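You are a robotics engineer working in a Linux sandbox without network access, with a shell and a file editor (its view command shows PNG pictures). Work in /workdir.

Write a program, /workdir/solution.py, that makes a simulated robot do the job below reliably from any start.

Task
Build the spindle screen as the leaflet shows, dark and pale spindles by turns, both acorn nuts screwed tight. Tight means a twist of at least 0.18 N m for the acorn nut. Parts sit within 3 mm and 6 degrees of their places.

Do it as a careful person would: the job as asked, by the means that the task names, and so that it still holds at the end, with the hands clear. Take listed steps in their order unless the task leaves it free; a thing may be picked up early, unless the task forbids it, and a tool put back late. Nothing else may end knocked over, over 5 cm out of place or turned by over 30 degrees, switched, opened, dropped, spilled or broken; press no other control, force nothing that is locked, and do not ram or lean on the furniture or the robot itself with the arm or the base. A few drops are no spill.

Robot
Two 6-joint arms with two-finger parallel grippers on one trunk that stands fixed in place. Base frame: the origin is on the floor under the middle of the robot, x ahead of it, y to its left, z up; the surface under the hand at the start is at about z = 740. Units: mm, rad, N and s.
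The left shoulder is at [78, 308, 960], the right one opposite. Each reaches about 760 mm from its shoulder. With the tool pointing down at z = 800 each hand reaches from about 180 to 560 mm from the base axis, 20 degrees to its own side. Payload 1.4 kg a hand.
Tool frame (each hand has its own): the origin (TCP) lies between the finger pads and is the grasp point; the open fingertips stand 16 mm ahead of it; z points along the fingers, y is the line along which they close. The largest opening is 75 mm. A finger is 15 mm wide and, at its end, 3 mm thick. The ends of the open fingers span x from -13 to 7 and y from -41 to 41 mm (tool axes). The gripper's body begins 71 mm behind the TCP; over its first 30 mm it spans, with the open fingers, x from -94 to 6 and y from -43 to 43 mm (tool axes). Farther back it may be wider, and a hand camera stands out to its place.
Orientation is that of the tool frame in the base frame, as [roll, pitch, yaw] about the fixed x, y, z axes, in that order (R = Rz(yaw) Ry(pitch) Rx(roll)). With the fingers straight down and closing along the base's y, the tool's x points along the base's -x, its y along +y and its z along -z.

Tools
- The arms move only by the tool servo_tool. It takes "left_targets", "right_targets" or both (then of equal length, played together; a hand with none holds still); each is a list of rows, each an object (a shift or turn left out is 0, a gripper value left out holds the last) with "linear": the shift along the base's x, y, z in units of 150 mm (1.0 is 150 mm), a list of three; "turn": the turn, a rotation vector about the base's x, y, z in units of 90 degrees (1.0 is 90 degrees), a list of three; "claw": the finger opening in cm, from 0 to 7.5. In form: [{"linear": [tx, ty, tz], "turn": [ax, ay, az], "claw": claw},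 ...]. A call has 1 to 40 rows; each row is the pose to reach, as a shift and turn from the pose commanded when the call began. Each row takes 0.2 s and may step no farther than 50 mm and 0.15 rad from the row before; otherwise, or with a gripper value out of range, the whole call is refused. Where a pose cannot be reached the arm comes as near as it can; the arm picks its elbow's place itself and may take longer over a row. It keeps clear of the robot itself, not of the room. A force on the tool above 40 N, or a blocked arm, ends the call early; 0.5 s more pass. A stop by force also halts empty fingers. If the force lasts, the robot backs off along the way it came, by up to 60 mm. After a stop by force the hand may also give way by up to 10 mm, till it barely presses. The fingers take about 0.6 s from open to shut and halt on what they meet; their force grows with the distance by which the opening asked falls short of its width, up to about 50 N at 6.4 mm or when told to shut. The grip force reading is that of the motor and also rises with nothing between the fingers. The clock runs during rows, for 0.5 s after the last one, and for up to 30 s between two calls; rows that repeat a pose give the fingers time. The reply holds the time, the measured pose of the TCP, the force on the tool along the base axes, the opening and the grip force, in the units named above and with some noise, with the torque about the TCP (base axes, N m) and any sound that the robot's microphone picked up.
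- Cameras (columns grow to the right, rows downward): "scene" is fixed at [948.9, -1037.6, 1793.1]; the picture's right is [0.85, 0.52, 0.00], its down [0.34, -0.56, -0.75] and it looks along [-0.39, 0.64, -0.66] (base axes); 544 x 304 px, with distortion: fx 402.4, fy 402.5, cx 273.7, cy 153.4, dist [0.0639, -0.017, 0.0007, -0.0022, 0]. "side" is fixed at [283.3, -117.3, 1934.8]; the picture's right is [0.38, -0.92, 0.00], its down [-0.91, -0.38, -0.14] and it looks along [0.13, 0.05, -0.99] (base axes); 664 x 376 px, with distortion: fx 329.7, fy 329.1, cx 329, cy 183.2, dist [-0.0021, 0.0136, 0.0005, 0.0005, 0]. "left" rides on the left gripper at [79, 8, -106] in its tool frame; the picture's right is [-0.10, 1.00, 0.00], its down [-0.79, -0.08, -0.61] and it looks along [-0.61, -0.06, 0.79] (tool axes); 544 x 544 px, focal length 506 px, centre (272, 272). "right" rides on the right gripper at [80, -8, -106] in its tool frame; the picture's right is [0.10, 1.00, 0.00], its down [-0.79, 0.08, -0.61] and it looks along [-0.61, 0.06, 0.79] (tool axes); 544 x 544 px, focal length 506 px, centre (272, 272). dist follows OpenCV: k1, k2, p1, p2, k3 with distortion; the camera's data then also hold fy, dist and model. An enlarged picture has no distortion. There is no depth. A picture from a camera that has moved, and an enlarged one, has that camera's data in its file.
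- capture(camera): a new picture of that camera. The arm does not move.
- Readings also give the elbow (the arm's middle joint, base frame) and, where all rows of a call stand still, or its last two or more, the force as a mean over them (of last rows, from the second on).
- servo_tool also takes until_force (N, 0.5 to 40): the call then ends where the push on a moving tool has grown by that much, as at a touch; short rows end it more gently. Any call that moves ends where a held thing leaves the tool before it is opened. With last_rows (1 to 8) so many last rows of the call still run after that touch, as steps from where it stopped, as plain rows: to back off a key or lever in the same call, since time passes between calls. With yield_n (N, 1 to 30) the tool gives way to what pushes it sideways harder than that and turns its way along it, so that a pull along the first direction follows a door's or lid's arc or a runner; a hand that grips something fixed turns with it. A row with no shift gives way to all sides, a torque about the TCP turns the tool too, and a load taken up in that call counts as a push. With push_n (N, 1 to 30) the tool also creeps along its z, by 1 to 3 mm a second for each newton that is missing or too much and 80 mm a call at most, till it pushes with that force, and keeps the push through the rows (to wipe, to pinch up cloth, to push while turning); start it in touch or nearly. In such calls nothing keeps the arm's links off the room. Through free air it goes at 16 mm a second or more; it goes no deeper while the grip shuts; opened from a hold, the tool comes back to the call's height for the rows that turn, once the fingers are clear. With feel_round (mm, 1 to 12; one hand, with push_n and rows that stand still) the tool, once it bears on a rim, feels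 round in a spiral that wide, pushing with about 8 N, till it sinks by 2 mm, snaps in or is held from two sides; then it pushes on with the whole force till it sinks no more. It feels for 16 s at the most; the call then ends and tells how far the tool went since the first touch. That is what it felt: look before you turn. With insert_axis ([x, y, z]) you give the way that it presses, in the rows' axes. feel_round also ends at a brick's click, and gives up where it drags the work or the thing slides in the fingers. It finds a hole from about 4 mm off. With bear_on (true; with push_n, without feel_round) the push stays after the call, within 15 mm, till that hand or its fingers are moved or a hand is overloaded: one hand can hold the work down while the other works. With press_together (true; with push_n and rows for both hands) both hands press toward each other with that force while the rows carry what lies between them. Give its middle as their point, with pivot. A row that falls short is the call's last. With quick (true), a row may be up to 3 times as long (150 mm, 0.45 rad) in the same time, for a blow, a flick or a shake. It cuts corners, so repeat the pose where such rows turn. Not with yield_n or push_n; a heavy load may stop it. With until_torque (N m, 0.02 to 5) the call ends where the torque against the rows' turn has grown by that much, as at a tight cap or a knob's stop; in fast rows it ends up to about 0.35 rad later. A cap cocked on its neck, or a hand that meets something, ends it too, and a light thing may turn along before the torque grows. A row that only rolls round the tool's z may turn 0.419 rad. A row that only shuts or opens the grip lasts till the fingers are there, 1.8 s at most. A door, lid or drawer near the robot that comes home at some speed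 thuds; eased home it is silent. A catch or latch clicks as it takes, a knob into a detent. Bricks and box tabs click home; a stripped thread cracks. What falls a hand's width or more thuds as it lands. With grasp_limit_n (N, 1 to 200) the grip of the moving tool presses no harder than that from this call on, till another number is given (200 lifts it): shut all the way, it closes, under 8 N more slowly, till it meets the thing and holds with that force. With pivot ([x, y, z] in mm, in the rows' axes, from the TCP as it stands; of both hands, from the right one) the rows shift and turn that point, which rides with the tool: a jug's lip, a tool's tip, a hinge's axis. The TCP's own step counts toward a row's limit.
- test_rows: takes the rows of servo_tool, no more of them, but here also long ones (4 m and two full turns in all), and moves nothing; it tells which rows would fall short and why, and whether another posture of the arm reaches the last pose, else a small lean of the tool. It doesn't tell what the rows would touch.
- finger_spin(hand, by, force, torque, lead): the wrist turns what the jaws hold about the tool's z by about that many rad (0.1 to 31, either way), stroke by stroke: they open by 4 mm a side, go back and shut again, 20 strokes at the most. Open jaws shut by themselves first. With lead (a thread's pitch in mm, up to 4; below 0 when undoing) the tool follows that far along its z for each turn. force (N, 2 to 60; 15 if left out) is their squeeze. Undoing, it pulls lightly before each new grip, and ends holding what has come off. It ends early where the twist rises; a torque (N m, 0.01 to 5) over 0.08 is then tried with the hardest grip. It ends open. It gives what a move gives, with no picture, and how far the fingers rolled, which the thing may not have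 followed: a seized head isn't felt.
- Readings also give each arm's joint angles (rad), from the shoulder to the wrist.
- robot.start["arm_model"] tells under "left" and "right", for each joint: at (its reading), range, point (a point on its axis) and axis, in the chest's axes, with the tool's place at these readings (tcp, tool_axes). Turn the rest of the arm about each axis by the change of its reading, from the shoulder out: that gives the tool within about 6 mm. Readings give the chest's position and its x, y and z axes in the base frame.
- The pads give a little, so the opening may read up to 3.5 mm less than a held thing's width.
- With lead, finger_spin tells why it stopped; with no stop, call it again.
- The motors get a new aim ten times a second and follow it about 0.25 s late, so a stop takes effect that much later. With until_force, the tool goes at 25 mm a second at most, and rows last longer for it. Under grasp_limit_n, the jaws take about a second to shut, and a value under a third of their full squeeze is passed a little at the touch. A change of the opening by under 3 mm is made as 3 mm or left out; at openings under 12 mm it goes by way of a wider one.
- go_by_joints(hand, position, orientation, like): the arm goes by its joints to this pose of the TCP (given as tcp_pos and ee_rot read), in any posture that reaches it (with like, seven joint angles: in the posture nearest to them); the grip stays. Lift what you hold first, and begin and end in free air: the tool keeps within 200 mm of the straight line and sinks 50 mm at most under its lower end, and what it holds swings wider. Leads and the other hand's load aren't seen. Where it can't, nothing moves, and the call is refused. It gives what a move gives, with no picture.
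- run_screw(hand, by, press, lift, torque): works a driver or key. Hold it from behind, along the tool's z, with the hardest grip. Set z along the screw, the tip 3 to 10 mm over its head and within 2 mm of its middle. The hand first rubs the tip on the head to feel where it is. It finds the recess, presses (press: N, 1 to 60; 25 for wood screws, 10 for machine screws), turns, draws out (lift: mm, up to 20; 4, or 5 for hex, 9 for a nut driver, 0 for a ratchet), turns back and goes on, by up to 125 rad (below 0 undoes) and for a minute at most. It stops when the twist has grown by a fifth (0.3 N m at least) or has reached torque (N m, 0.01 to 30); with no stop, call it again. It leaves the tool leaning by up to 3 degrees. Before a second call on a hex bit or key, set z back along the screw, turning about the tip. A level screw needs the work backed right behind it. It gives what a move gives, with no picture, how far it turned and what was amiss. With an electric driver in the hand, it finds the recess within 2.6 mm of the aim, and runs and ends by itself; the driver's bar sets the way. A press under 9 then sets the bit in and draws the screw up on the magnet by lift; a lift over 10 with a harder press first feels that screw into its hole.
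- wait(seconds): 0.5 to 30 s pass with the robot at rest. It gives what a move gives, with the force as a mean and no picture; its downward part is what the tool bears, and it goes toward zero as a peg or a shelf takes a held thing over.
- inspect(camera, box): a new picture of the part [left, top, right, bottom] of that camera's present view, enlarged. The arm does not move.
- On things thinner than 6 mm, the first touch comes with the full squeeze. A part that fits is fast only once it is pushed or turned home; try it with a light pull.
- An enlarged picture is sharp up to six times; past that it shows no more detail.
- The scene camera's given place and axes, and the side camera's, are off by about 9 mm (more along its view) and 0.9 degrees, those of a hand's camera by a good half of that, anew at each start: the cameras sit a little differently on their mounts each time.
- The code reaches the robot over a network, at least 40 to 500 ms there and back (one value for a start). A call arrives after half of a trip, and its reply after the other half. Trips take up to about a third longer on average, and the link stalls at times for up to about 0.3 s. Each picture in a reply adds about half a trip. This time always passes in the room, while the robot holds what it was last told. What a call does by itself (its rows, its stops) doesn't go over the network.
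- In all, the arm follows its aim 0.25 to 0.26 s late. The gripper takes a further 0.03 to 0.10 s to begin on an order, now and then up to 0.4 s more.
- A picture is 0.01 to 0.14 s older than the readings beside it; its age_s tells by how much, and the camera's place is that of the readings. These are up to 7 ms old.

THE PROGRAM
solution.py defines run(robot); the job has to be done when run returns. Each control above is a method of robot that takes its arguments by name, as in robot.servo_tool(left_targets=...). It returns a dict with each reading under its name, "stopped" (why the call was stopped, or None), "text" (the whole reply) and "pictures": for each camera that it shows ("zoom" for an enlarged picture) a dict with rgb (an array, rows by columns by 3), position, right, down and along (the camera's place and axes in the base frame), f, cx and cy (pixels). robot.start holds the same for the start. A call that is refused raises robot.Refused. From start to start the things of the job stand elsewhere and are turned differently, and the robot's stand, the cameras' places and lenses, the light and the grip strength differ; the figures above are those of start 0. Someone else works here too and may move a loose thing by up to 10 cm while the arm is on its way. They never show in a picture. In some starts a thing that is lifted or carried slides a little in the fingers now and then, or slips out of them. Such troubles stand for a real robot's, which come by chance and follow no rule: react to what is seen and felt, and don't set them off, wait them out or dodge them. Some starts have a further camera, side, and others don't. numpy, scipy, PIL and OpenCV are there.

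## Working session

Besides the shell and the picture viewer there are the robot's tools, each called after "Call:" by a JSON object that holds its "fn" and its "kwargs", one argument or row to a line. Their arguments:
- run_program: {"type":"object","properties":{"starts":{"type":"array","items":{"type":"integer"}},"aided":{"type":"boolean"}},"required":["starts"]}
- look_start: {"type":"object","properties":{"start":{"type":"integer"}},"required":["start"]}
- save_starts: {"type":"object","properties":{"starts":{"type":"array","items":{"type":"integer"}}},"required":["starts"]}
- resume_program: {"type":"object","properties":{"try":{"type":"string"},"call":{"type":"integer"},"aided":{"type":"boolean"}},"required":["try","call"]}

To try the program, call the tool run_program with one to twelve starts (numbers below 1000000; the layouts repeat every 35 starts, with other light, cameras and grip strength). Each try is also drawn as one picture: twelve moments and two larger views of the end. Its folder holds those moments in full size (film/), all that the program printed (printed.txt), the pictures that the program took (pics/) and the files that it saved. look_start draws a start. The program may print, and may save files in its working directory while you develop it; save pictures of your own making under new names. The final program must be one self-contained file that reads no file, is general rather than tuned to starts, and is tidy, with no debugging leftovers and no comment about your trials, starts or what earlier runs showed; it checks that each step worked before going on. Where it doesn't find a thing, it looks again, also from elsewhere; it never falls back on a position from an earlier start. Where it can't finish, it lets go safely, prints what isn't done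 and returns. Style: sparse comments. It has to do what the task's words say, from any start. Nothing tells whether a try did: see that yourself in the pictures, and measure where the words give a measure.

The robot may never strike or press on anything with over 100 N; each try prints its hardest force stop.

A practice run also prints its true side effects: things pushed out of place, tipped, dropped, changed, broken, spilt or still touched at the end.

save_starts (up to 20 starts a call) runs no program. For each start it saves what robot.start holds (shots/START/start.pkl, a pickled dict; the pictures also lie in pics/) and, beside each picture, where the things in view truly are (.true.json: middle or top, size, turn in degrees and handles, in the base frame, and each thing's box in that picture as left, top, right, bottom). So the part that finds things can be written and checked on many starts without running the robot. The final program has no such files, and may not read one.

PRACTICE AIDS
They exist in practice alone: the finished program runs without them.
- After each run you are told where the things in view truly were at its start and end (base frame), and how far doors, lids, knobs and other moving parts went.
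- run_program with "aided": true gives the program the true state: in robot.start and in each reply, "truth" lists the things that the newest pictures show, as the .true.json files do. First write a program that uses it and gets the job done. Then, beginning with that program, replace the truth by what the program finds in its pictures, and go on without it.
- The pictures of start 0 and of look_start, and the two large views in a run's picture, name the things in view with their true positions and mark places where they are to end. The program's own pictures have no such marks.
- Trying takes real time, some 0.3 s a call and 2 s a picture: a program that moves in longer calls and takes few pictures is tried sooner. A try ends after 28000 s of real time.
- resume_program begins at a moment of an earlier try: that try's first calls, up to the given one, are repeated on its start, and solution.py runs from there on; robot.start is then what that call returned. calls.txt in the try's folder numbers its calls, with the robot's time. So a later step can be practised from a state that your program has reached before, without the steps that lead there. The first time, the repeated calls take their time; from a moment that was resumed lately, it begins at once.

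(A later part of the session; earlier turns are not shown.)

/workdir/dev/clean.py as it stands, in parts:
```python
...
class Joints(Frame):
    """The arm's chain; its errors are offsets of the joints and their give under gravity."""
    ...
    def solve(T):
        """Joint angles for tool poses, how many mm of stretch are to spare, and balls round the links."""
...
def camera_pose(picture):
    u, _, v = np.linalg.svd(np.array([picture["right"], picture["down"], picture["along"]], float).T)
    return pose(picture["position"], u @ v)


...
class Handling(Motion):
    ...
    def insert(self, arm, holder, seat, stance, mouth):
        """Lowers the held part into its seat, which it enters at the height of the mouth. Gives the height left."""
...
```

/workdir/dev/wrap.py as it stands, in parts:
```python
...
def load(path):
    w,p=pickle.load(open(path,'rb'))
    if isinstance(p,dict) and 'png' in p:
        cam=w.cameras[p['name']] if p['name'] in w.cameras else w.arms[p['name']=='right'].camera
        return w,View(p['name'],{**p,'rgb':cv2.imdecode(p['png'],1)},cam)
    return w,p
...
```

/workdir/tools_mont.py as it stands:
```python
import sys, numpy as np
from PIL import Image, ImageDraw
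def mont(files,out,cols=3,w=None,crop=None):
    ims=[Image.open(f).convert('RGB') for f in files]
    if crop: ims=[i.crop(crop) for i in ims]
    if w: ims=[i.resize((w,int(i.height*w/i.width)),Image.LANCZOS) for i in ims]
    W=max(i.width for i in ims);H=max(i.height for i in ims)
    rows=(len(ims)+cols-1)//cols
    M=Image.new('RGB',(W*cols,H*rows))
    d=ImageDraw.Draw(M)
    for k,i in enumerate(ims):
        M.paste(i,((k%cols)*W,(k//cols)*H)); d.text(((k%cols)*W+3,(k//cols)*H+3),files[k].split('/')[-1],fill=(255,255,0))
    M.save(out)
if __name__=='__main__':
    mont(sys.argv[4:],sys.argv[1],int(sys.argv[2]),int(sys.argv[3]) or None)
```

```bash
cd /workdir; cp dev/clean_030.py solution.py; grep -v "  pic" runs/037_start1305/log.txt | cut -c1-170 | sed -n 1,215p
```

```text
[0 0s] ===== 0 finding the parts
[27 82s] CHECKPOINT 01 27
[27 82s] ===== 1 bringing the plinth within reach
[27 82s] MOVE [546.5 -94.2] 95.51 [360. -90.] 90.00 2
[27 82s] plan inlaid rail 11.11 ('right', [-0.0, 0.0, -1.0, -0.0, 0.0, 21.0])
[31 93s] seen True 0.50 [ 0.2  0.  -0. ] [ 0. -0.  0.]
[33 95s] seen True 0.70 [ 0.2  0.  -0. ] [ 0. -0.  0.]
[34 97s] settled 0.65 [ 0.2 -0.6 -0.2] [ 0.1  0.  -0.2]
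[35 98s] opening 33.50 [2.7 3.6 3.5]
[39 102s] lifted [ 0.   0.2 24.4] [ 0.3 -0.2  0.1] [-0.1  0.1 -3.6] 33.50
[39 102s] STOW inlaid rail [248. -40.] 90.00 36.00
[42 106s]    down 18 3.46 19.14 [-3.2 -3.5  0. ]
[43 107s]    down 9 2.32 9.09 [-1.  -4.3  0.1]
[47 112s] set down 1.79 -1.13 [ 1.2  1.9 11.6]
[50 116s] plan pierced rail 9.57 ('left', [-0.64, 0.0, -0.77, 0.0, 0.0, 21.0])
[57 139s] seen True 0.43 [-0.5 -0.4  0. ] [-0.   0.  -0.1]
[59 142s] seen True 0.37 [-0.6 -0.7  0. ] [-0.  -0.  -0.1]
[60 144s] settled 0.93 [0.6 0.7 0. ] [-0.2 -0.1 -0.3]
[61 145s] opening 25.70 [-3.9  4.   1.5]
[65 149s] lifted [-0.1  0.5 23.7] [0.3 0.1 0. ] [ 0.5 -1.2 -4.7] 25.70
[65 149s] STOW pierced rail [264. 380.] 90.00 36.59
[71 169s]    down 18 4.41 18.37 [-0.5 -0.4  1. ]
[72 170s]    down 9 1.39 8.39 [-0.3  0.3  1.4]
[75 174s] set down 2.34 0.25 [-2.1 -3.9 14.4]
[82 186s] seen True 0.70 [-1.   1.8 -0. ] [0. 0. 0.]
[84 188s] seen True 0.63 [-1.3  2.4 -0. ] [0. 0. 0.]
[88 193s] settled 1.12 [ 0.5 -0.   1. ] [ 0.  -0.1  0.2]
[92 202s] seen True 1.24 [-0.3  1.1  0. ] [0. 0. 0.]
[94 204s] seen True 0.75 [-0.4  1.2  0. ] [0. 0. 0.]
[96 207s] settled 1.03 [-0.9  0.2  0.6] [ 0.   0.3 -0.3]
[97 209s] rods [9.5, 9.5] [array([ 3.3, -1.4,  2.4]), array([-3.7, -1.2,  0.9])]
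[98 210s]    carry True [([-4.1, 0.6, -9.8], [0.4, 1.6, -0.4]), ([-5.2, -1.0, -10.3], [0.0, 2.1, 0.0])] [array([-1.7,  0.2, -6.6]), array([ 0.7, -0.8, -8.7])] [9.5, 9.5]
[100 217s]    carry True [([-5.8, 3.6, -6.3], [1.0, 2.1, -0.9]), ([-5.2, 2.6, -4.8], [0.5, 2.4, 1.5])] [array([ 4. , -3.3, -5.3]), array([ 4.9,  0.4, -4.9])] [9.5, 9.2]
[101 219s]    carry True [([-1.5, 2.8, 2.1], [0.5, 0.4, -0.4]), ([0.5, 2.4, 3.9], [0.7, 0.1, 1.1])] [array([-5.3,  6. , 15.6]), array([-5.8, -0.3, 14.8])] [9.7, 8.8]
[106 229s]    now [349.3 -85.6 740. ] 90.06
[106 229s] CHECKPOINT 02 106
[106 229s] ===== 2 spindle 1 of the lower row
[106 229s] plan dark spindle 11.14 ('left', [0.0, 0.77, -0.64, -0.0, 0.0, 44.0])
[111 250s] seen True 0.38 [0.  0.3 0.1] [0. 0. 0.]
[113 253s] seen True 0.33 [-0.1  0.3  0.1] [0. 0. 0.]
[115 256s] settled 0.98 [-0.8 -0.4 -0.4] [0.1 0.4 0. ]
[116 257s] opening 15.50 [-1.5  0.7  0.7]
[120 261s] lifted [ 0.3  0.6 22.7] [ 0.1 -0.7  0.2] [ 0.4  0.6 -3.9] 15.50
[126 283s] in hand [-0.1 -0.  -0. ] [ 0.1 -0.1 -0. ] doubt 0.47
[127 285s]    down 23.00 1.70 22.07 [0.3 0.3 2.2]
[128 286s]    down 18.00 0.77 16.70 [-1.6  4.9  1.6]
[129 286s] in hand [-0.  -0.   0.1] [ 0. -0. -0.] doubt 0.41
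[130 287s]    down 13.50 1.22 14.52 [-0.2  1.5  1.2]
[131 288s]    push 1.39 11.94 [ 0.6 -0.5  2.5]
[132 289s]    push 1.49 8.16 [-0.1  0.4  1.6]
[133 290s]    push 1.70 4.78 [-0.1  0.   1.7]
[134 292s]    home 1.61 0.02 [-0.8  0.8  2.1]
[134 292s]    left 0.02
[137 295s] stands True [-0.1  0.   0. ] 0.02
[137 295s] CHECKPOINT 03 137
[137 295s] ===== 3 spindle 7 of the lower row
[137 295s] plan dark spindle 11.13 ('left', [0.0, -0.0, -1.0, 0.0, -0.0, 44.0])
[140 306s] seen True 0.30 [ 0.1 -0.1 -0. ] [0. 0. 0.]
[142 308s] seen True 0.28 [ 0.2  0.4 -0. ] [0. 0. 0.]
[143 310s] settled 0.62 [-0.3  0.4 -0.3] [0.  0.2 0.1]
[144 312s] opening 15.50 [ 5.9 -1.3  4.8]
[148 316s] lifted [-0.1  0.9 23.9] [-0.1  0.3  0. ] [ 1.1 -0.2 -2.1] 15.50
[151 323s] in hand [ 0. -0. -0.] [-0.  0.  0.] doubt 0.41
[152 325s]    down 23.00 1.31 22.46 [-3.   1.4  0.9]
[153 326s]    down 18.00 0.58 19.00 [-0.5  0.3  2.2]
[154 326s] in hand [0. 0. 0.] [-0.  0.  0.] doubt 0.37
[155 328s]    down 13.50 0.85 13.88 [-0.4  0.7  1.9]
[156 329s]    push 0.33 9.96 [ 0.5 -0.3  1.5]
[157 330s]    push 0.79 7.05 [-0.3  0.5  2.4]
[158 331s]    push 0.97 4.51 [-0.3  1.2  1.4]
[159 332s]    home 0.94 0.39 [1.1 0.6 2.4]
[159 332s]    left 0.39
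[162 335s] stands True [ 0.1  0.2 -0.1] 0.06
[162 335s] CHECKPOINT 04 162
[162 335s] ===== 4 spindle 3 of the lower row
[162 335s] plan dark spindle 11.79 ('left', [0.09, 0.33, -0.94, 0.0, 0.0, 44.0])
[165 344s] seen True 0.31 [0.1 0.3 0. ] [0. 0. 0.]
[167 346s] seen True 0.28 [0.2 0.5 0. ] [0. 0. 0.]
[168 349s] settled 0.44 [0.3 0.1 0.3] [-0.   0.  -0.2]
[169 350s] opening 15.50 [-0.9  0.1  4.1]
[173 354s] lifted [ 0.   0.5 23.1] [ 0.2 -0.4  0.1] [ 0.1  1.  -3.1] 15.50
[176 363s] in hand [ 0. -0.  0.] [ 0.   0.1 -0. ] doubt 0.36
[177 365s]    down 29.00 3.21 29.46 [-1.8  3.5  1.5]
[178 366s]    down 23.00 1.35 22.19 [-4.1  6.4  0. ]
[179 367s]    down 18.00 1.17 19.49 [0.1 0.5 2.1]
[180 367s] in hand [ 0. -0.  0.] [0. 0. 0.] doubt 0.33
[181 368s]    down 13.50 1.28 12.55 [ 0.7 -1.   1.3]
[182 369s]    push 1.40 7.91 [-3.   5.4  1. ]
[183 370s]    push 0.89 6.25 [ 0.4 -0.9  1.7]
[184 372s]    push 0.63 3.23 [-3.8  6.2  0.7]
[185 373s]    home 0.23 1.80 [-0.3  0.6  1.3]
[186 374s]    home 0.41 -0.02 [0.2 0.8 1.8]
[186 374s]    left -0.02
[189 377s] stands True [-0.1  0.3  0. ] 0.30
[189 377s] CHECKPOINT 05 189
[189 377s] ===== 5 spindle 5 of the lower row
[189 377s] plan dark spindle 11.75 ('left', [0.09, 0.33, -0.94, -0.0, 0.0, 44.0])
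[192 386s] seen True 0.39 [ 0.  -0.1 -0. ] [0. 0. 0.]
[194 388s] seen True 0.32 [ 0.1 -0.  -0. ] [0. 0. 0.]
[196 391s] settled 1.02 [-1.  -0.2 -0.1] [ 0.2  0.5 -0.2]
[197 393s] opening 15.60 [-3.4  0.6  1.6]
[201 397s] lifted [ 0.4  0.6 24.1] [ 0.  -0.1  0.2] [-0.4 -0.5 -2.8] 15.60
[204 404s] in hand [ 0. -0. -0.] [0.1 0.  0. ] doubt 0.36
[205 405s]    down 23.00 0.84 21.82 [-0.4  1.5  1.7]
[206 406s]    down 18.00 0.63 18.53 [-0.3  0.3  1. ]
[207 406s] in hand [-0. -0.  0.] [ 0.  0. -0.] doubt 0.32
[208 408s]    down 13.50 0.83 13.44 [0.1 1.3 1.8]
[209 409s]    push 1.10 8.98 [-0.8  0.5  1.8]
[210 410s]    push 0.87 5.67 [-0.7  2.   1.2]
[211 411s]    push 0.75 3.83 [-0.6  0.3  2.6]
[212 412s]    home 1.30 0.03 [-2.4  2.6  1.9]
[212 412s]    left 0.03
[215 415s] stands True [ 0.1  0.1 -0.1] 0.08
[215 415s] CHECKPOINT 06 215
[215 415s] ===== 6 spindle 2 of the lower row
[215 415s] plan pale spindle 11.49 ('right', [-0.13, 0.48, -0.87, -0.0, 0.0, 44.0])
[219 425s] seen True 0.38 [ 0.  -0.1  0. ] [0. 0. 0.]
[221 427s] seen True 0.34 [ 0.1 -0.2 -0. ] [0. 0. 0.]
[222 429s] settled 0.88 [0.4 0.2 0.7] [-0.3 -0.1 -0.2]
[223 430s] opening 14.60 [0.  0.4 1.1]
[227 434s] lifted [ 0.6 -0.2 24.6] [-0.1 -0.4 -0. ] [ 2.3  0.2 -2.2] 14.60
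[233 456s] in hand [-0.2 -0.   0.1] [-0.  -0.2 -0. ] doubt 0.28
[234 457s]    down 23.00 0.96 23.22 [-0.1 -0.8  2.7]
[235 458s]    down 18.00 1.42 18.72 [ 1.2 -0.3  1.6]
[236 458s] in hand [-0.  0.  0.] [-0. -0. -0.] doubt 0.25
[237 460s]    down 13.50 0.21 12.94 [-0.5 -1.   3.2]
[238 461s]    push 0.07 8.83 [ 0.1 -0.9  1.9]
[239 462s]    push 0.27 5.79 [ 0.1 -0.8  2.6]
[240 463s]    push 0.64 4.22 [-0.4 -0.8  2.2]
[241 464s]    home 0.54 0.91 [ 0.  -0.2  2.9]
[241 464s]    left 0.91
[244 467s] stands True [ 0.1  0.  -0. ] 0.40
[244 467s] CHECKPOINT 07 244
[244 467s] ===== 7 spindle 4 of the lower row
[244 467s] plan pale spindle 11.33 ('right', [0.0, 0.34, -0.94, 0.0, 0.0, 44.0])
[247 478s] seen True 0.42 [0.4 0.6 0. ] [0. 0. 0.]
[249 481s] seen True 0.37 [0.6 0.7 0. ] [0. 0. 0.]
[250 483s] settled 0.88 [-0.4 -0.7  0.4] [-0.1 -0.3  0.2]
[251 484s] opening 14.60 [ 2.1 -0.2  4.1]
[255 488s] lifted [ 0.2 -0.1 24.3] [-0.1 -0.3  0. ] [ 0.1  0.1 -2.2] 14.50
[258 498s] in hand [0.1 0.1 0. ] [-0.2  0.1  0.1] doubt 0.33
[259 500s]    down 29.00 1.30 28.70 [-0.6 -0.5  1.3]
[260 501s]    down 23.00 0.38 22.13 [ 0.  -1.6  1.8]
[261 502s]    down 18.00 0.28 18.51 [-0.3  0.1  1.5]
[262 502s] in hand [-0.  0.  0.] [-0.1 -0.   0. ] doubt 0.30
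[263 504s]    down 13.50 0.75 13.01 [ 0.3 -0.2  2.2]
[264 505s]    push 1.20 9.10 [ 0.1 -1.   2.4]
[265 506s]    push 0.70 6.81 [-0.4 -1.   2.4]
[266 507s]    push 1.30 4.01 [-0.3  0.3  2.7]
[267 508s]    home 1.01 1.00 [0.6 1.1 2.1]
[267 508s]    left 1.00
[270 512s] stands True [0.  0.1 0. ] 0.26
[270 512s] CHECKPOINT 08 270
[270 512s] ===== 8 spindle 6 of the lower row
[270 512s] plan pale spindle 11.45 ('right', [-0.13, 0.48, -0.87, 0.0, -0.0, 44.0])
[273 522s] seen True 0.37 [ 0.2 -0.  -0. ] [0. 0. 0.]
[275 524s] seen True 0.32 [ 0.4 -0.1 -0. ] [0. 0. 0.]
[276 526s] settled 0.51 [ 0.4 -0.   0.4] [-0.1  0.1  0.2]
[277 528s] opening 14.60 [-2.6  0.7  1.9]
[281 532s] lifted [ 0.9 -1.1 24.5] [-0.1 -0.4 -0.1] [-0.6 -0.1 -2.9] 14.60
[284 540s] in hand [-0.1 -0.   0.1] [ 0.  -0.2 -0. ] doubt 0.34
[285 542s]    down 29.00 2.12 30.12 [-0.1 -0.4 -2.2]
[286 543s]    down 23.00 1.24 25.33 [-0.3  0.3  2.6]
[287 544s]    down 18.00 1.24 18.65 [ 0.  -0.4  2.6]
[288 544s] in hand [-0.  -0.   0.1] [ 0.1  0.  -0. ] doubt 0.31
[289 546s]    down 13.50 0.80 13.32 [ 1.1 -0.2  1.6]
[290 547s]    push 0.57 9.22 [-0.9 -1.1  2. ]
[291 548s]    push 1.40 6.82 [-1.6 -1.5  1. ]
[292 549s]    push 1.43 4.62 [ 0.5 -0.5  2.3]
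[293 550s]    home 1.25 0.81 [0.1 0.  2.3]
[293 550s]    left 0.81
[296 553s] stands True [-0.1 -0.4  0. ] 0.28
[296 553s] CHECKPOINT 09 296
[296 553s] ===== 9 checking the lower row
[299 560s] ROW 0
[299 560s] CHECKPOINT 10 299
[299 560s] ===== 10 the pierced rail
[299 560s] plan pierced rail 9.12 ('left', [-0.5, 0.0, -0.87, 0.0, 0.0, 21.0])
[302 567s] seen True 0.50 [ 0.1 -0.1  0. ] [-0.  0. -0.]
[304 569s] seen True 0.42 [ 0.  -0.1  0. ] [-0.  0. -0.]
[305 570s] settled 1.17 [-1.2 -0.   0. ] [-0.2  0.5 -0.2]
[306 571s] opening 25.70 [-1.8 -1.4  3. ]
[310 576s] lifted [-0.5 -0.  23. ] [ 0.   0.1 -0. ] [-0.3  0.4 -4. ] 25.70
[320 605s] in hand [-0.1  0.1  0.1] [-0.1  0.1  0.1] doubt 0.54
[321 606s]    down 134.00 1.94 134.60 [-4.1  4.5 -3.8]
[322 607s]    down 128.00 1.12 127.35 [ 3.6 -2.9  1.1]
[323 608s]    down 123.00 0.88 121.89 [ 4.6 -5.4  1.1]
[324 608s] in hand [ 0.  -0.  -0.1] [ 0.  -0.1  0. ] doubt 0.55
[325 610s]    down 118.50 1.13 118.62 [ 4.3 -6.2  1.7]
[326 611s]    push 1.07 114.59 [ 4.8 -6.5  0.5]
[327 612s]    push 0.74 112.40 [ 5.9 -6.2  1.7]
[328 613s]    push 1.28 110.54 [ 4.9 -5.3  0.7]
[329 614s]    push 1.72 107.88 [ 4.4 -6.1  0.6]
[331 614s]    ends [199.4 199.6] [ 4.4 -6.1  0.6]
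[332 617s]    down 95.88 1.32 95.66 [ 2.4 -2.6 -0.6]
[333 618s]    down 83.66 1.50 86.65 [ 0.6 -0.4 -0.5]
[334 619s]    down 74.65 1.07 77.59 [-0.3  0.7  1.1]
[335 621s]    down 65.59 0.63 65.53 [ 0.3  0.3 -0.2]
[336 622s]    down 53.53 1.06 53.55 [0.2 0.7 0.8]
[337 623s]    down 41.55 0.49 40.17 [-3.9  5.5 -2.2]
[338 624s]    down 28.17 1.01 29.59 [-0.3  1.2  0.7]
[339 626s]    home 0.53 25.31 [0.6 0.7 0.5]
[340 626s]    home 1.07 21.42 [-0.4  0.1  1.4]
[341 628s]    home 0.36 17.82 [0.5 0.  0.8]
[342 629s]    home 1.28 14.02 [-0.2  0.4  0.7]
[343 630s]    home 0.96 9.85 [0.1 0.1 0.4]
[344 631s]    home 1.60 5.27 [-0.6  0.1  1.7]
[345 632s]    home 2.24 0.78 [0.4 0.1 0.8]
[345 632s]    left 0.78
[354 654s] lies 0.78 [True, True] [-0.2 -0.3  0.3] [-0.2  0.   0. ]
[354 654s] CHECKPOINT 11 354
[354 654s] ===== 11 spindle 1 of the upper row
[354 654s] plan pale spindle 11.14 ('right', [-0.04, 0.17, -0.98, 0.0, 0.0, 44.0])
[358 665s] seen True 0.31 [-0.1 -0.1 -0. ] [0. 0. 0.]
[360 667s] seen True 0.29 [-0.1 -0.3 -0. ] [0. 0. 0.]
```

```bash
cd /workdir/runs/038_start1301; ls pics; python /workdir/tools_mont.py /tmp/m.png 3 600 $(ls pics/*.png | head -9)
```

```text
602_side.json
602_side.png
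603_scene.json
603_scene.png
604_right.json
604_right.png
606_side.json
606_side.png
607_scene.json
607_scene.png
608_right.json
608_right.png
610_side.json
610_side.png
611_scene.json
611_scene.png
612_right.json
612_right.png
```

View /tmp/m.png

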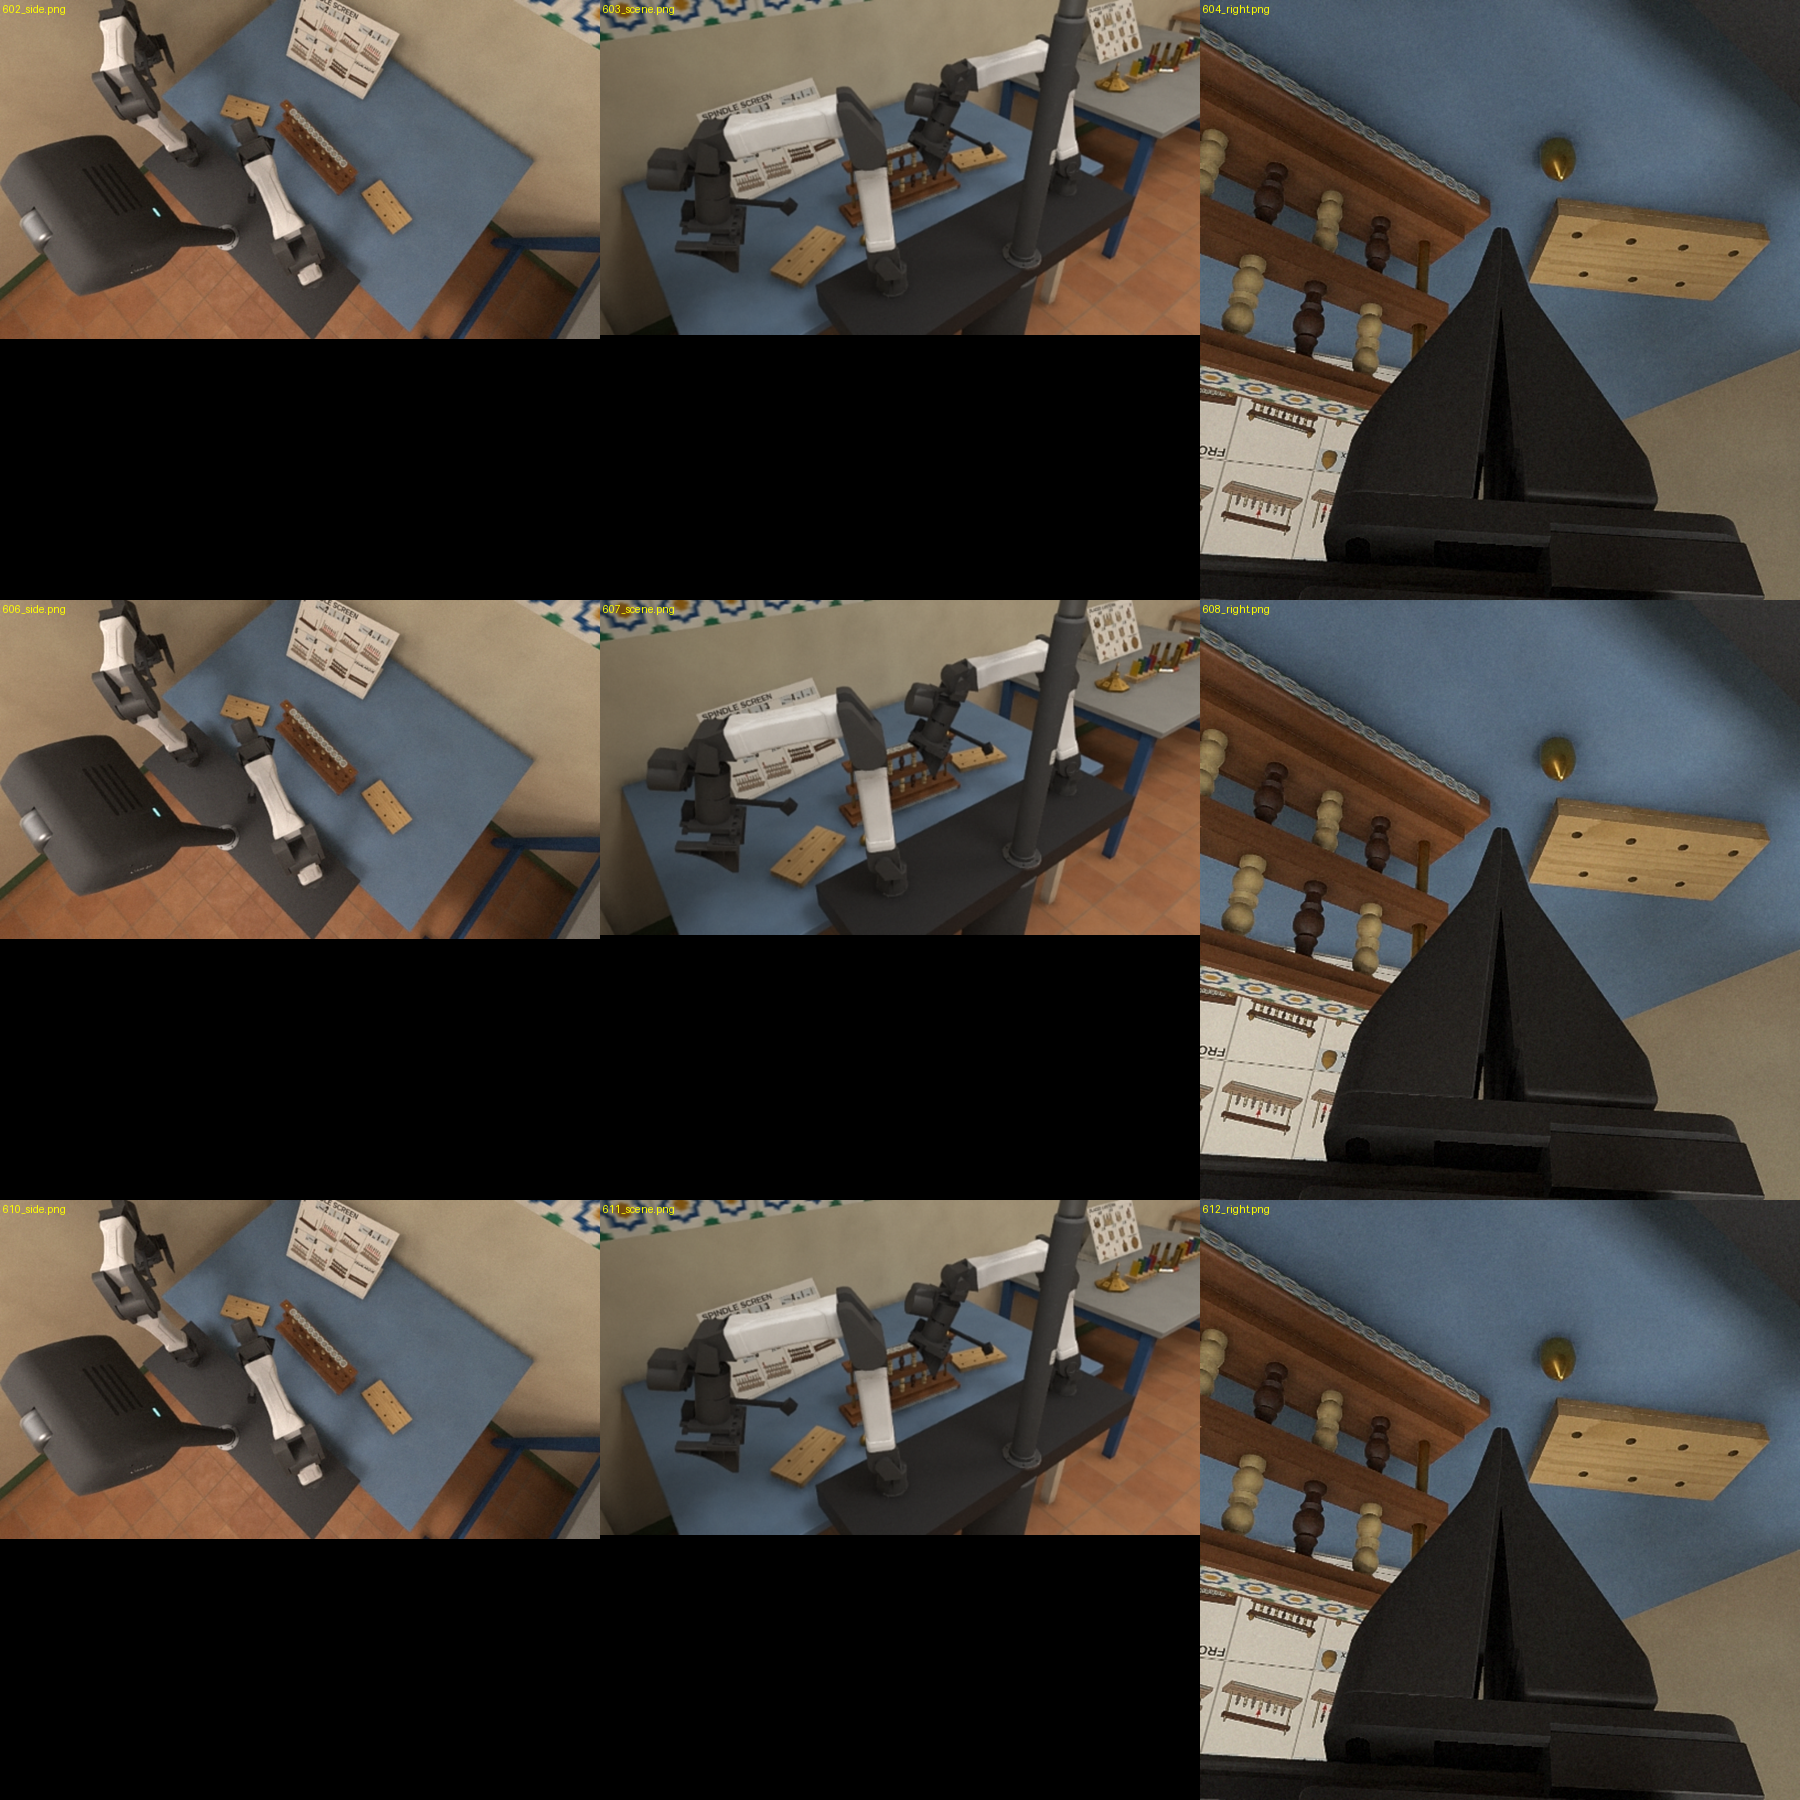

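```bash
cd /workdir/runs/036_start1305/pics; cat 105_left.json; echo; python - <<'E'
import json,glob,numpy as np,sys
sys.path.insert(0,'/workdir/dev')
import clean as M
def cp(f):
    j=json.load(open(f)); return M.camera_pose({k:np.array(v) if isinstance(v,list) else v for k,v in j.items()})
from scipy.spatial.transform import Rotation as Ro
import pickle
w,_=pickle.load(open('/workdir/runs/037_start1305/ck_01.pkl','rb'))
for f in sorted(glob.glob('*.json'),key=lambda f:int(f.split('_')[0])):
    n=int(f.split('_')[0])
    if (100<=n<=235 or 400<=n<=660) and 'zoom' not in f:
        a=w.arms['right' in f]; T=cp(f)@np.linalg.inv(a.mount)
        print(f[:-5].ljust(10),T[:3,3].round(1),np.degrees(Ro.from_matrix(T[:3,:3]).as_euler('xyz')).round(1),np.degrees(M.Joints.solve(np.linalg.inv(a.foot)@T)[0]).round(0))
E
```

```text
{"position": [393.2, 157.9, 959.2], "right": [0.4588, 0.8865, 0.0606], "down": [0.1281, -0.1334, 0.9828], "along": [0.8793, -0.4431, -0.1748], "f": 506.4, "cx": 272.0, "cy": 272.0, "age_s": 0.03}
101_left   [264.2 370.4 806.6] [-176.8   11.2  -89.9] [ 23.  -0. 147.  26.  -9. -67.]
105_left   [510.7  99.2 933.9] [-179.5   42.3  157.1] [-24.  22.  96.  20.  -0.  -1.]
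108_left   [521.8  93.  908.3] [179.6  42.1 155.5] [-24.  27.  96.  16.  -0.   0.]
122_right  [ 458.7 -120.5  902.1] [ 179.7   12.8 -155. ] [24. 36. 74. 57. -0. -1.]
128_left   [521.4  97.6 950.3] [-179.4   42.7  155.1] [-23.  23.  91.  23.   2.   1.]
131_left   [533.1  94.4 921.4] [179.8  42.1 154. ] [-23.  28.  91.  20.   2.   2.]
142_right  [ 545.7 -274.6  934.5] [-177.    41.9 -143.8] [ -2.  24.  92.  27. -22. -30.]
144_right  [ 558.8 -269.7  907.6] [-176.7   42.1 -143. ] [ -1.  28.  93.  22. -22. -30.]
158_right  [ 288.6 -135.2  916.2] [ 178.6    1.9 -143.9] [ 35.  12. 106.  60.  -1.  -1.]
161_left   [382.3 327.3 839.1] [ 179.6   52.4 -174.1] [  4.  -2. 159. -30.  -2.  -1.]
163_left   [401.9 331.1 817.9] [ 180.    52.7 -173. ] [  4.   9. 157. -38.  -2.  -2.]
166_left   [413.9 332.1 803.5] [-179.4   53.  -172.1] [  4.  15. 155. -43.  -2.  -2.]
177_left   [ 337.5 -226.   850.2] [179.5  52.9 114.2] [-62.  45.  87.  -4.   3.   3.]
180_left   [ 336.5 -229.5  839.4] [179.5  53.1 114. ] [-62.  46.  86.  -6.   3.   3.]
189_left   [ 335.4 -229.4  838.3] [179.4  54.  113.8] [-62.  46.  88.  -8.   3.   3.]
192_left   [ 335.7 -227.4  842.5] [179.4  53.8 113.9] [-62.  45.  88.  -7.   3.   3.]
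202_left   [ 336.7 -227.5  839.2] [179.4  54.  114. ] [-62.  46.  88.  -8.   3.   3.]
206_left   [ 337.8 -226.5  843.9] [179.5  53.8 114.2] [-62.  45.  88.  -7.   3.   3.]
216_left   [ 324.4 -223.7  854.9] [179.4  54.4 113.9] [-63.  42.  91.  -8.   2.   2.]
220_left   [477.6 262.5 847.9] [180.    2.5 171.6] [-5. 45. 72. 61.  0.  3.]
222_left   [477.1 258.9 811.3] [179.6   2.4 171.7] [-6. 48. 76. 54. -0.  2.]
225_left   [476.4 260.2 790.3] [179.6   2.6 172.3] [-6. 49. 78. 50. -0.  2.]
233_left   [373.2   7.9 835.6] [-179.5    3.9  143.7] [-42.  46.  72.  58.   0.  -6.]
401_left   [256.4 360.9 809.2] [-178.1   30.2  -88.1] [  5.  -3. 151.  29. -30. -86.]
403_left   [264.1 381.2 781.7] [-176.    31.3  -86.3] [  9.   4. 153.  14. -31. -81.]
408_left   [262.  388.7 762.8] [-176.7   31.6  -87.5] [ 11.   9. 155.   6. -31. -78.]
417_left   [351.2 -97.  991.8] [178.2  32.1  82.1] [-50.  36.  56.  64.  22.  43.]
420_right  [ 298.7 -332.3  974.6] [-174.4   49.8 -108. ] [ -32.   -7.  119.   76.  -50. -105.]
422_right  [ 245.4 -269.3 1022. ] [ 179.7   32.  -170.4] [  9. -38. 123.  63.  -1.  -1.]
426_left   [ 353.3 -101.8  981.1] [178.2  32.5  82.7] [-50.  37.  58.  61.  22.  42.]
430_left   [ 355.7 -103.3  994. ] [177.3  33.1  82.3] [-50.  37.  55.  63.  22.  42.]
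433_right  [ 276.3 -302.4  986.9] [-175.5   51.4 -151.3] [-18. -47. 142.  42. -31. -32.]
437_left   [ 354.7 -104.9  985.8] [178.   32.8  83.2] [-50.  37.  56.  62.  22.  41.]
442_left   [ 354.3 -103.3  993. ] [177.8  33.1  83.2] [-50.  37.  55.  62.  22.  41.]
444_right  [ 277.4 -301.4  986.5] [-175.3   51.6 -149.7] [-19. -46. 142.  42. -32. -34.]
447_left   [ 351.  -102.7  982.1] [178.9  32.2  83.5] [-50.  37.  57.  62.  22.  41.]
454_left   [ 355.6 -103.9  990.1] [178.1  32.5  82.6] [-50.  38.  54.  64.  22.  42.]
456_right  [ 252.8 -275.2 1023.7] [-179.3   33.  -171.3] [  8. -37. 123.  61.   0.  -1.]
460_left   [ 353.4 -101.2  983.3] [178.6  31.8  83.1] [-50.  37.  56.  63.  22.  42.]
465_left   [ 354.1 -103.1  993. ] [177.5  33.   82.6] [-50.  37.  55.  63.  22.  42.]
467_right  [ 251.4 -277.1 1024.9] [-179.4   32.  -172.7] [  7. -36. 122.  63.   1.   0.]
471_left   [ 352.3 -100.9  981.7] [178.8  32.   83.3] [-50.  37.  57.  62.  22.  42.]
479_left   [ 356.9 -105.7  991.9] [177.8  32.8  82.8] [-50.  38.  53.  64.  22.  42.]
482_right  [ 307.  -339.6  976.2] [-175.3   49.5 -110.5] [ -32.   -5.  117.   75.  -49. -103.]
484_right  [ 253.9 -276.7 1025.3] [ 179.9   32.  -172.3] [  6. -36. 121.  62.  -1.  -1.]
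488_left   [ 353.  -100.   980.9] [178.9  32.1  83.5] [-50.  37.  57.  62.  22.  42.]
494_left   [ 356.2 -103.   994.6] [177.3  33.6  82.6] [-50.  36.  56.  62.  22.  42.]
496_right  [ 278.6 -302.3  986.7] [-175.8   51.  -151.7] [-18. -46. 142.  41. -31. -32.]
500_left   [ 353.5 -103.6  980.9] [178.3  32.8  82.8] [-50.  37.  58.  61.  22.  42.]
505_left   [ 354.8 -104.5  992.7] [177.7  33.4  82.5] [-50.  37.  55.  62.  22.  42.]
507_right  [ 279.  -301.6  988.2] [-175.4   52.  -150. ] [-19. -46. 142.  41. -33. -33.]
510_left   [ 353.  -103.3  984.4] [178.5  32.7  82.8] [-50.  37.  57.  62.  22.  42.]
514_left   [ 354.6 -105.4  991.3] [177.6  33.4  82.3] [-50.  37.  55.  62.  22.  42.]
516_right  [ 254.8 -275.9 1025.1] [-179.5   33.  -171.6] [  7. -37. 122.  61.  -0.  -1.]
520_left   [ 352.4 -100.   981.3] [179.1  32.1  83.2] [-50.  37.  57.  62.  22.  42.]
524_left   [ 355.9 -104.9  992.8] [177.7  33.4  82.4] [-50.  37.  55.  63.  22.  42.]
526_right  [ 253.3 -279.5 1025.8] [-179.2   31.9 -173.4] [  7. -36. 121.  63.   1.   0.]
529_left   [ 353.6 -102.   982.8] [178.9  32.4  83.1] [-50.  37.  56.  62.  22.  42.]
537_left   [485.9 -57.6 791.8] [178.3  31.4  89.8] [-36.  61.  57.  41.  24.  49.]
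546_left   [488.7 -41.3 803.2] [177.3  33.   89. ] [-34.  57.  63.  38.  25.  51.]
554_right  [490.4 -54.4 812.5] [-177.7   21.4  -88.5] [ 28.  50.  70.  47. -18. -61.]
556_right  [492.  -44.9 782.7] [-177.2   21.7  -87.6] [ 29.  54.  71.  43. -18. -61.]
561_right  [491.1 -39.8 763.4] [-177.    21.9  -87.3] [ 29.  56.  72.  39. -18. -61.]
566_right  [ 349.3 -117.9  987.8] [-178.8   22.4  -94.6] [ 29.   8.  94.  64. -18. -54.]
570_left   [366.4 120.2 979.6] [177.3  50.4  79.7] [-14.  10. 100.  61.  50.  81.]
573_left   [293.4  61.4 970.4] [-176.6   52.5  163.4] [-56. -18. 134.  17. -27. -26.]
578_right  [ 358.6 -115.7  978.9] [-178.6   21.7  -94.4] [ 29.  10.  93.  63. -17. -54.]
581_right  [ 360.9 -114.4  988. ] [-177.9   22.2  -94. ] [ 29.  10.  91.  64. -17. -54.]
583_left   [354.  116.2 985.5] [176.6  52.   98.3] [-17.  -6. 118.  35.  43.  50.]
588_right  [ 356.7 -116.4  978.3] [-178.5   21.6  -94.7] [ 29.  10.  94.  63. -17. -54.]
593_right  [ 360.2 -115.2  988.2] [-177.6   22.2  -94.6] [ 29.   9.  92.  64. -17. -53.]
595_left   [337.8 105.4 983.5] [178.5  51.8 121.1] [-26. -17. 130.  19.  24.  21.]
598_right  [ 356.2 -117.6  978.5] [-178.6   21.5  -94.9] [ 29.   9.  94.  63. -17. -53.]
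603_right  [ 358.4 -116.6  984.9] [-178.1   21.8  -94.8] [ 29.   9.  93.  64. -17. -54.]
605_left   [320.2  86.1 985.8] [-179.8   52.8  142.2] [-40. -22. 134.  14.  -2.  -1.]
608_right  [ 355.9 -118.2  978.4] [-178.7   21.5  -95. ] [ 29.   9.  94.  63. -17. -54.]
613_right  [ 359.3 -115.7  984.9] [-178.    21.9  -94.7] [ 29.  10.  92.  64. -17. -53.]
615_left   [ 285.    71.9 1007.3] [-176.8   43.2  164.5] [-53. -16. 119.  38. -22. -29.]
618_right  [ 355.6 -118.8  978. ] [-178.9   21.4  -95.1] [ 29.   9.  94.  63. -17. -54.]
631_left   [187.5  31.  948.1] [-179.8   13.6  118.7] [-64.   3. 108.  55.  -1.  -3.]
633_left   [261.  237.3 909.9] [179.6   2.4 163.6] [-17.  -4. 124.  57.  -0.  -1.]
635_left   [201.7 -59.2 921. ] [-179.5   42.6  113.8] [-69.   1. 126.  11.  -1.  -2.]
640_right  [358.4 -99.  987.2] [-178.    21.7  -94.6] [ 32.  11.  90.  64. -16. -51.]
643_left   [375.2 125.1 978.7] [177.6  49.1  80.3] [-14.  11.  98.  62.  49.  81.]
645_left   [317.8  84.5 985.2] [-179.2   52.8  141.4] [-40. -22. 135.  14.  -0.  -1.]
648_right  [358.3 -99.8 976.8] [-178.1   21.5  -94.7] [ 32.  11.  92.  62. -16. -51.]
655_right  [358.2 -99.2 962.1] [-178.    21.5  -94.7] [ 32.  11.  96.  58. -16. -51.]
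656_left   [317.7  84.5 985. ] [-179.2   52.8  141.4] [-40. -22. 135.  14.  -0.  -1.]
```

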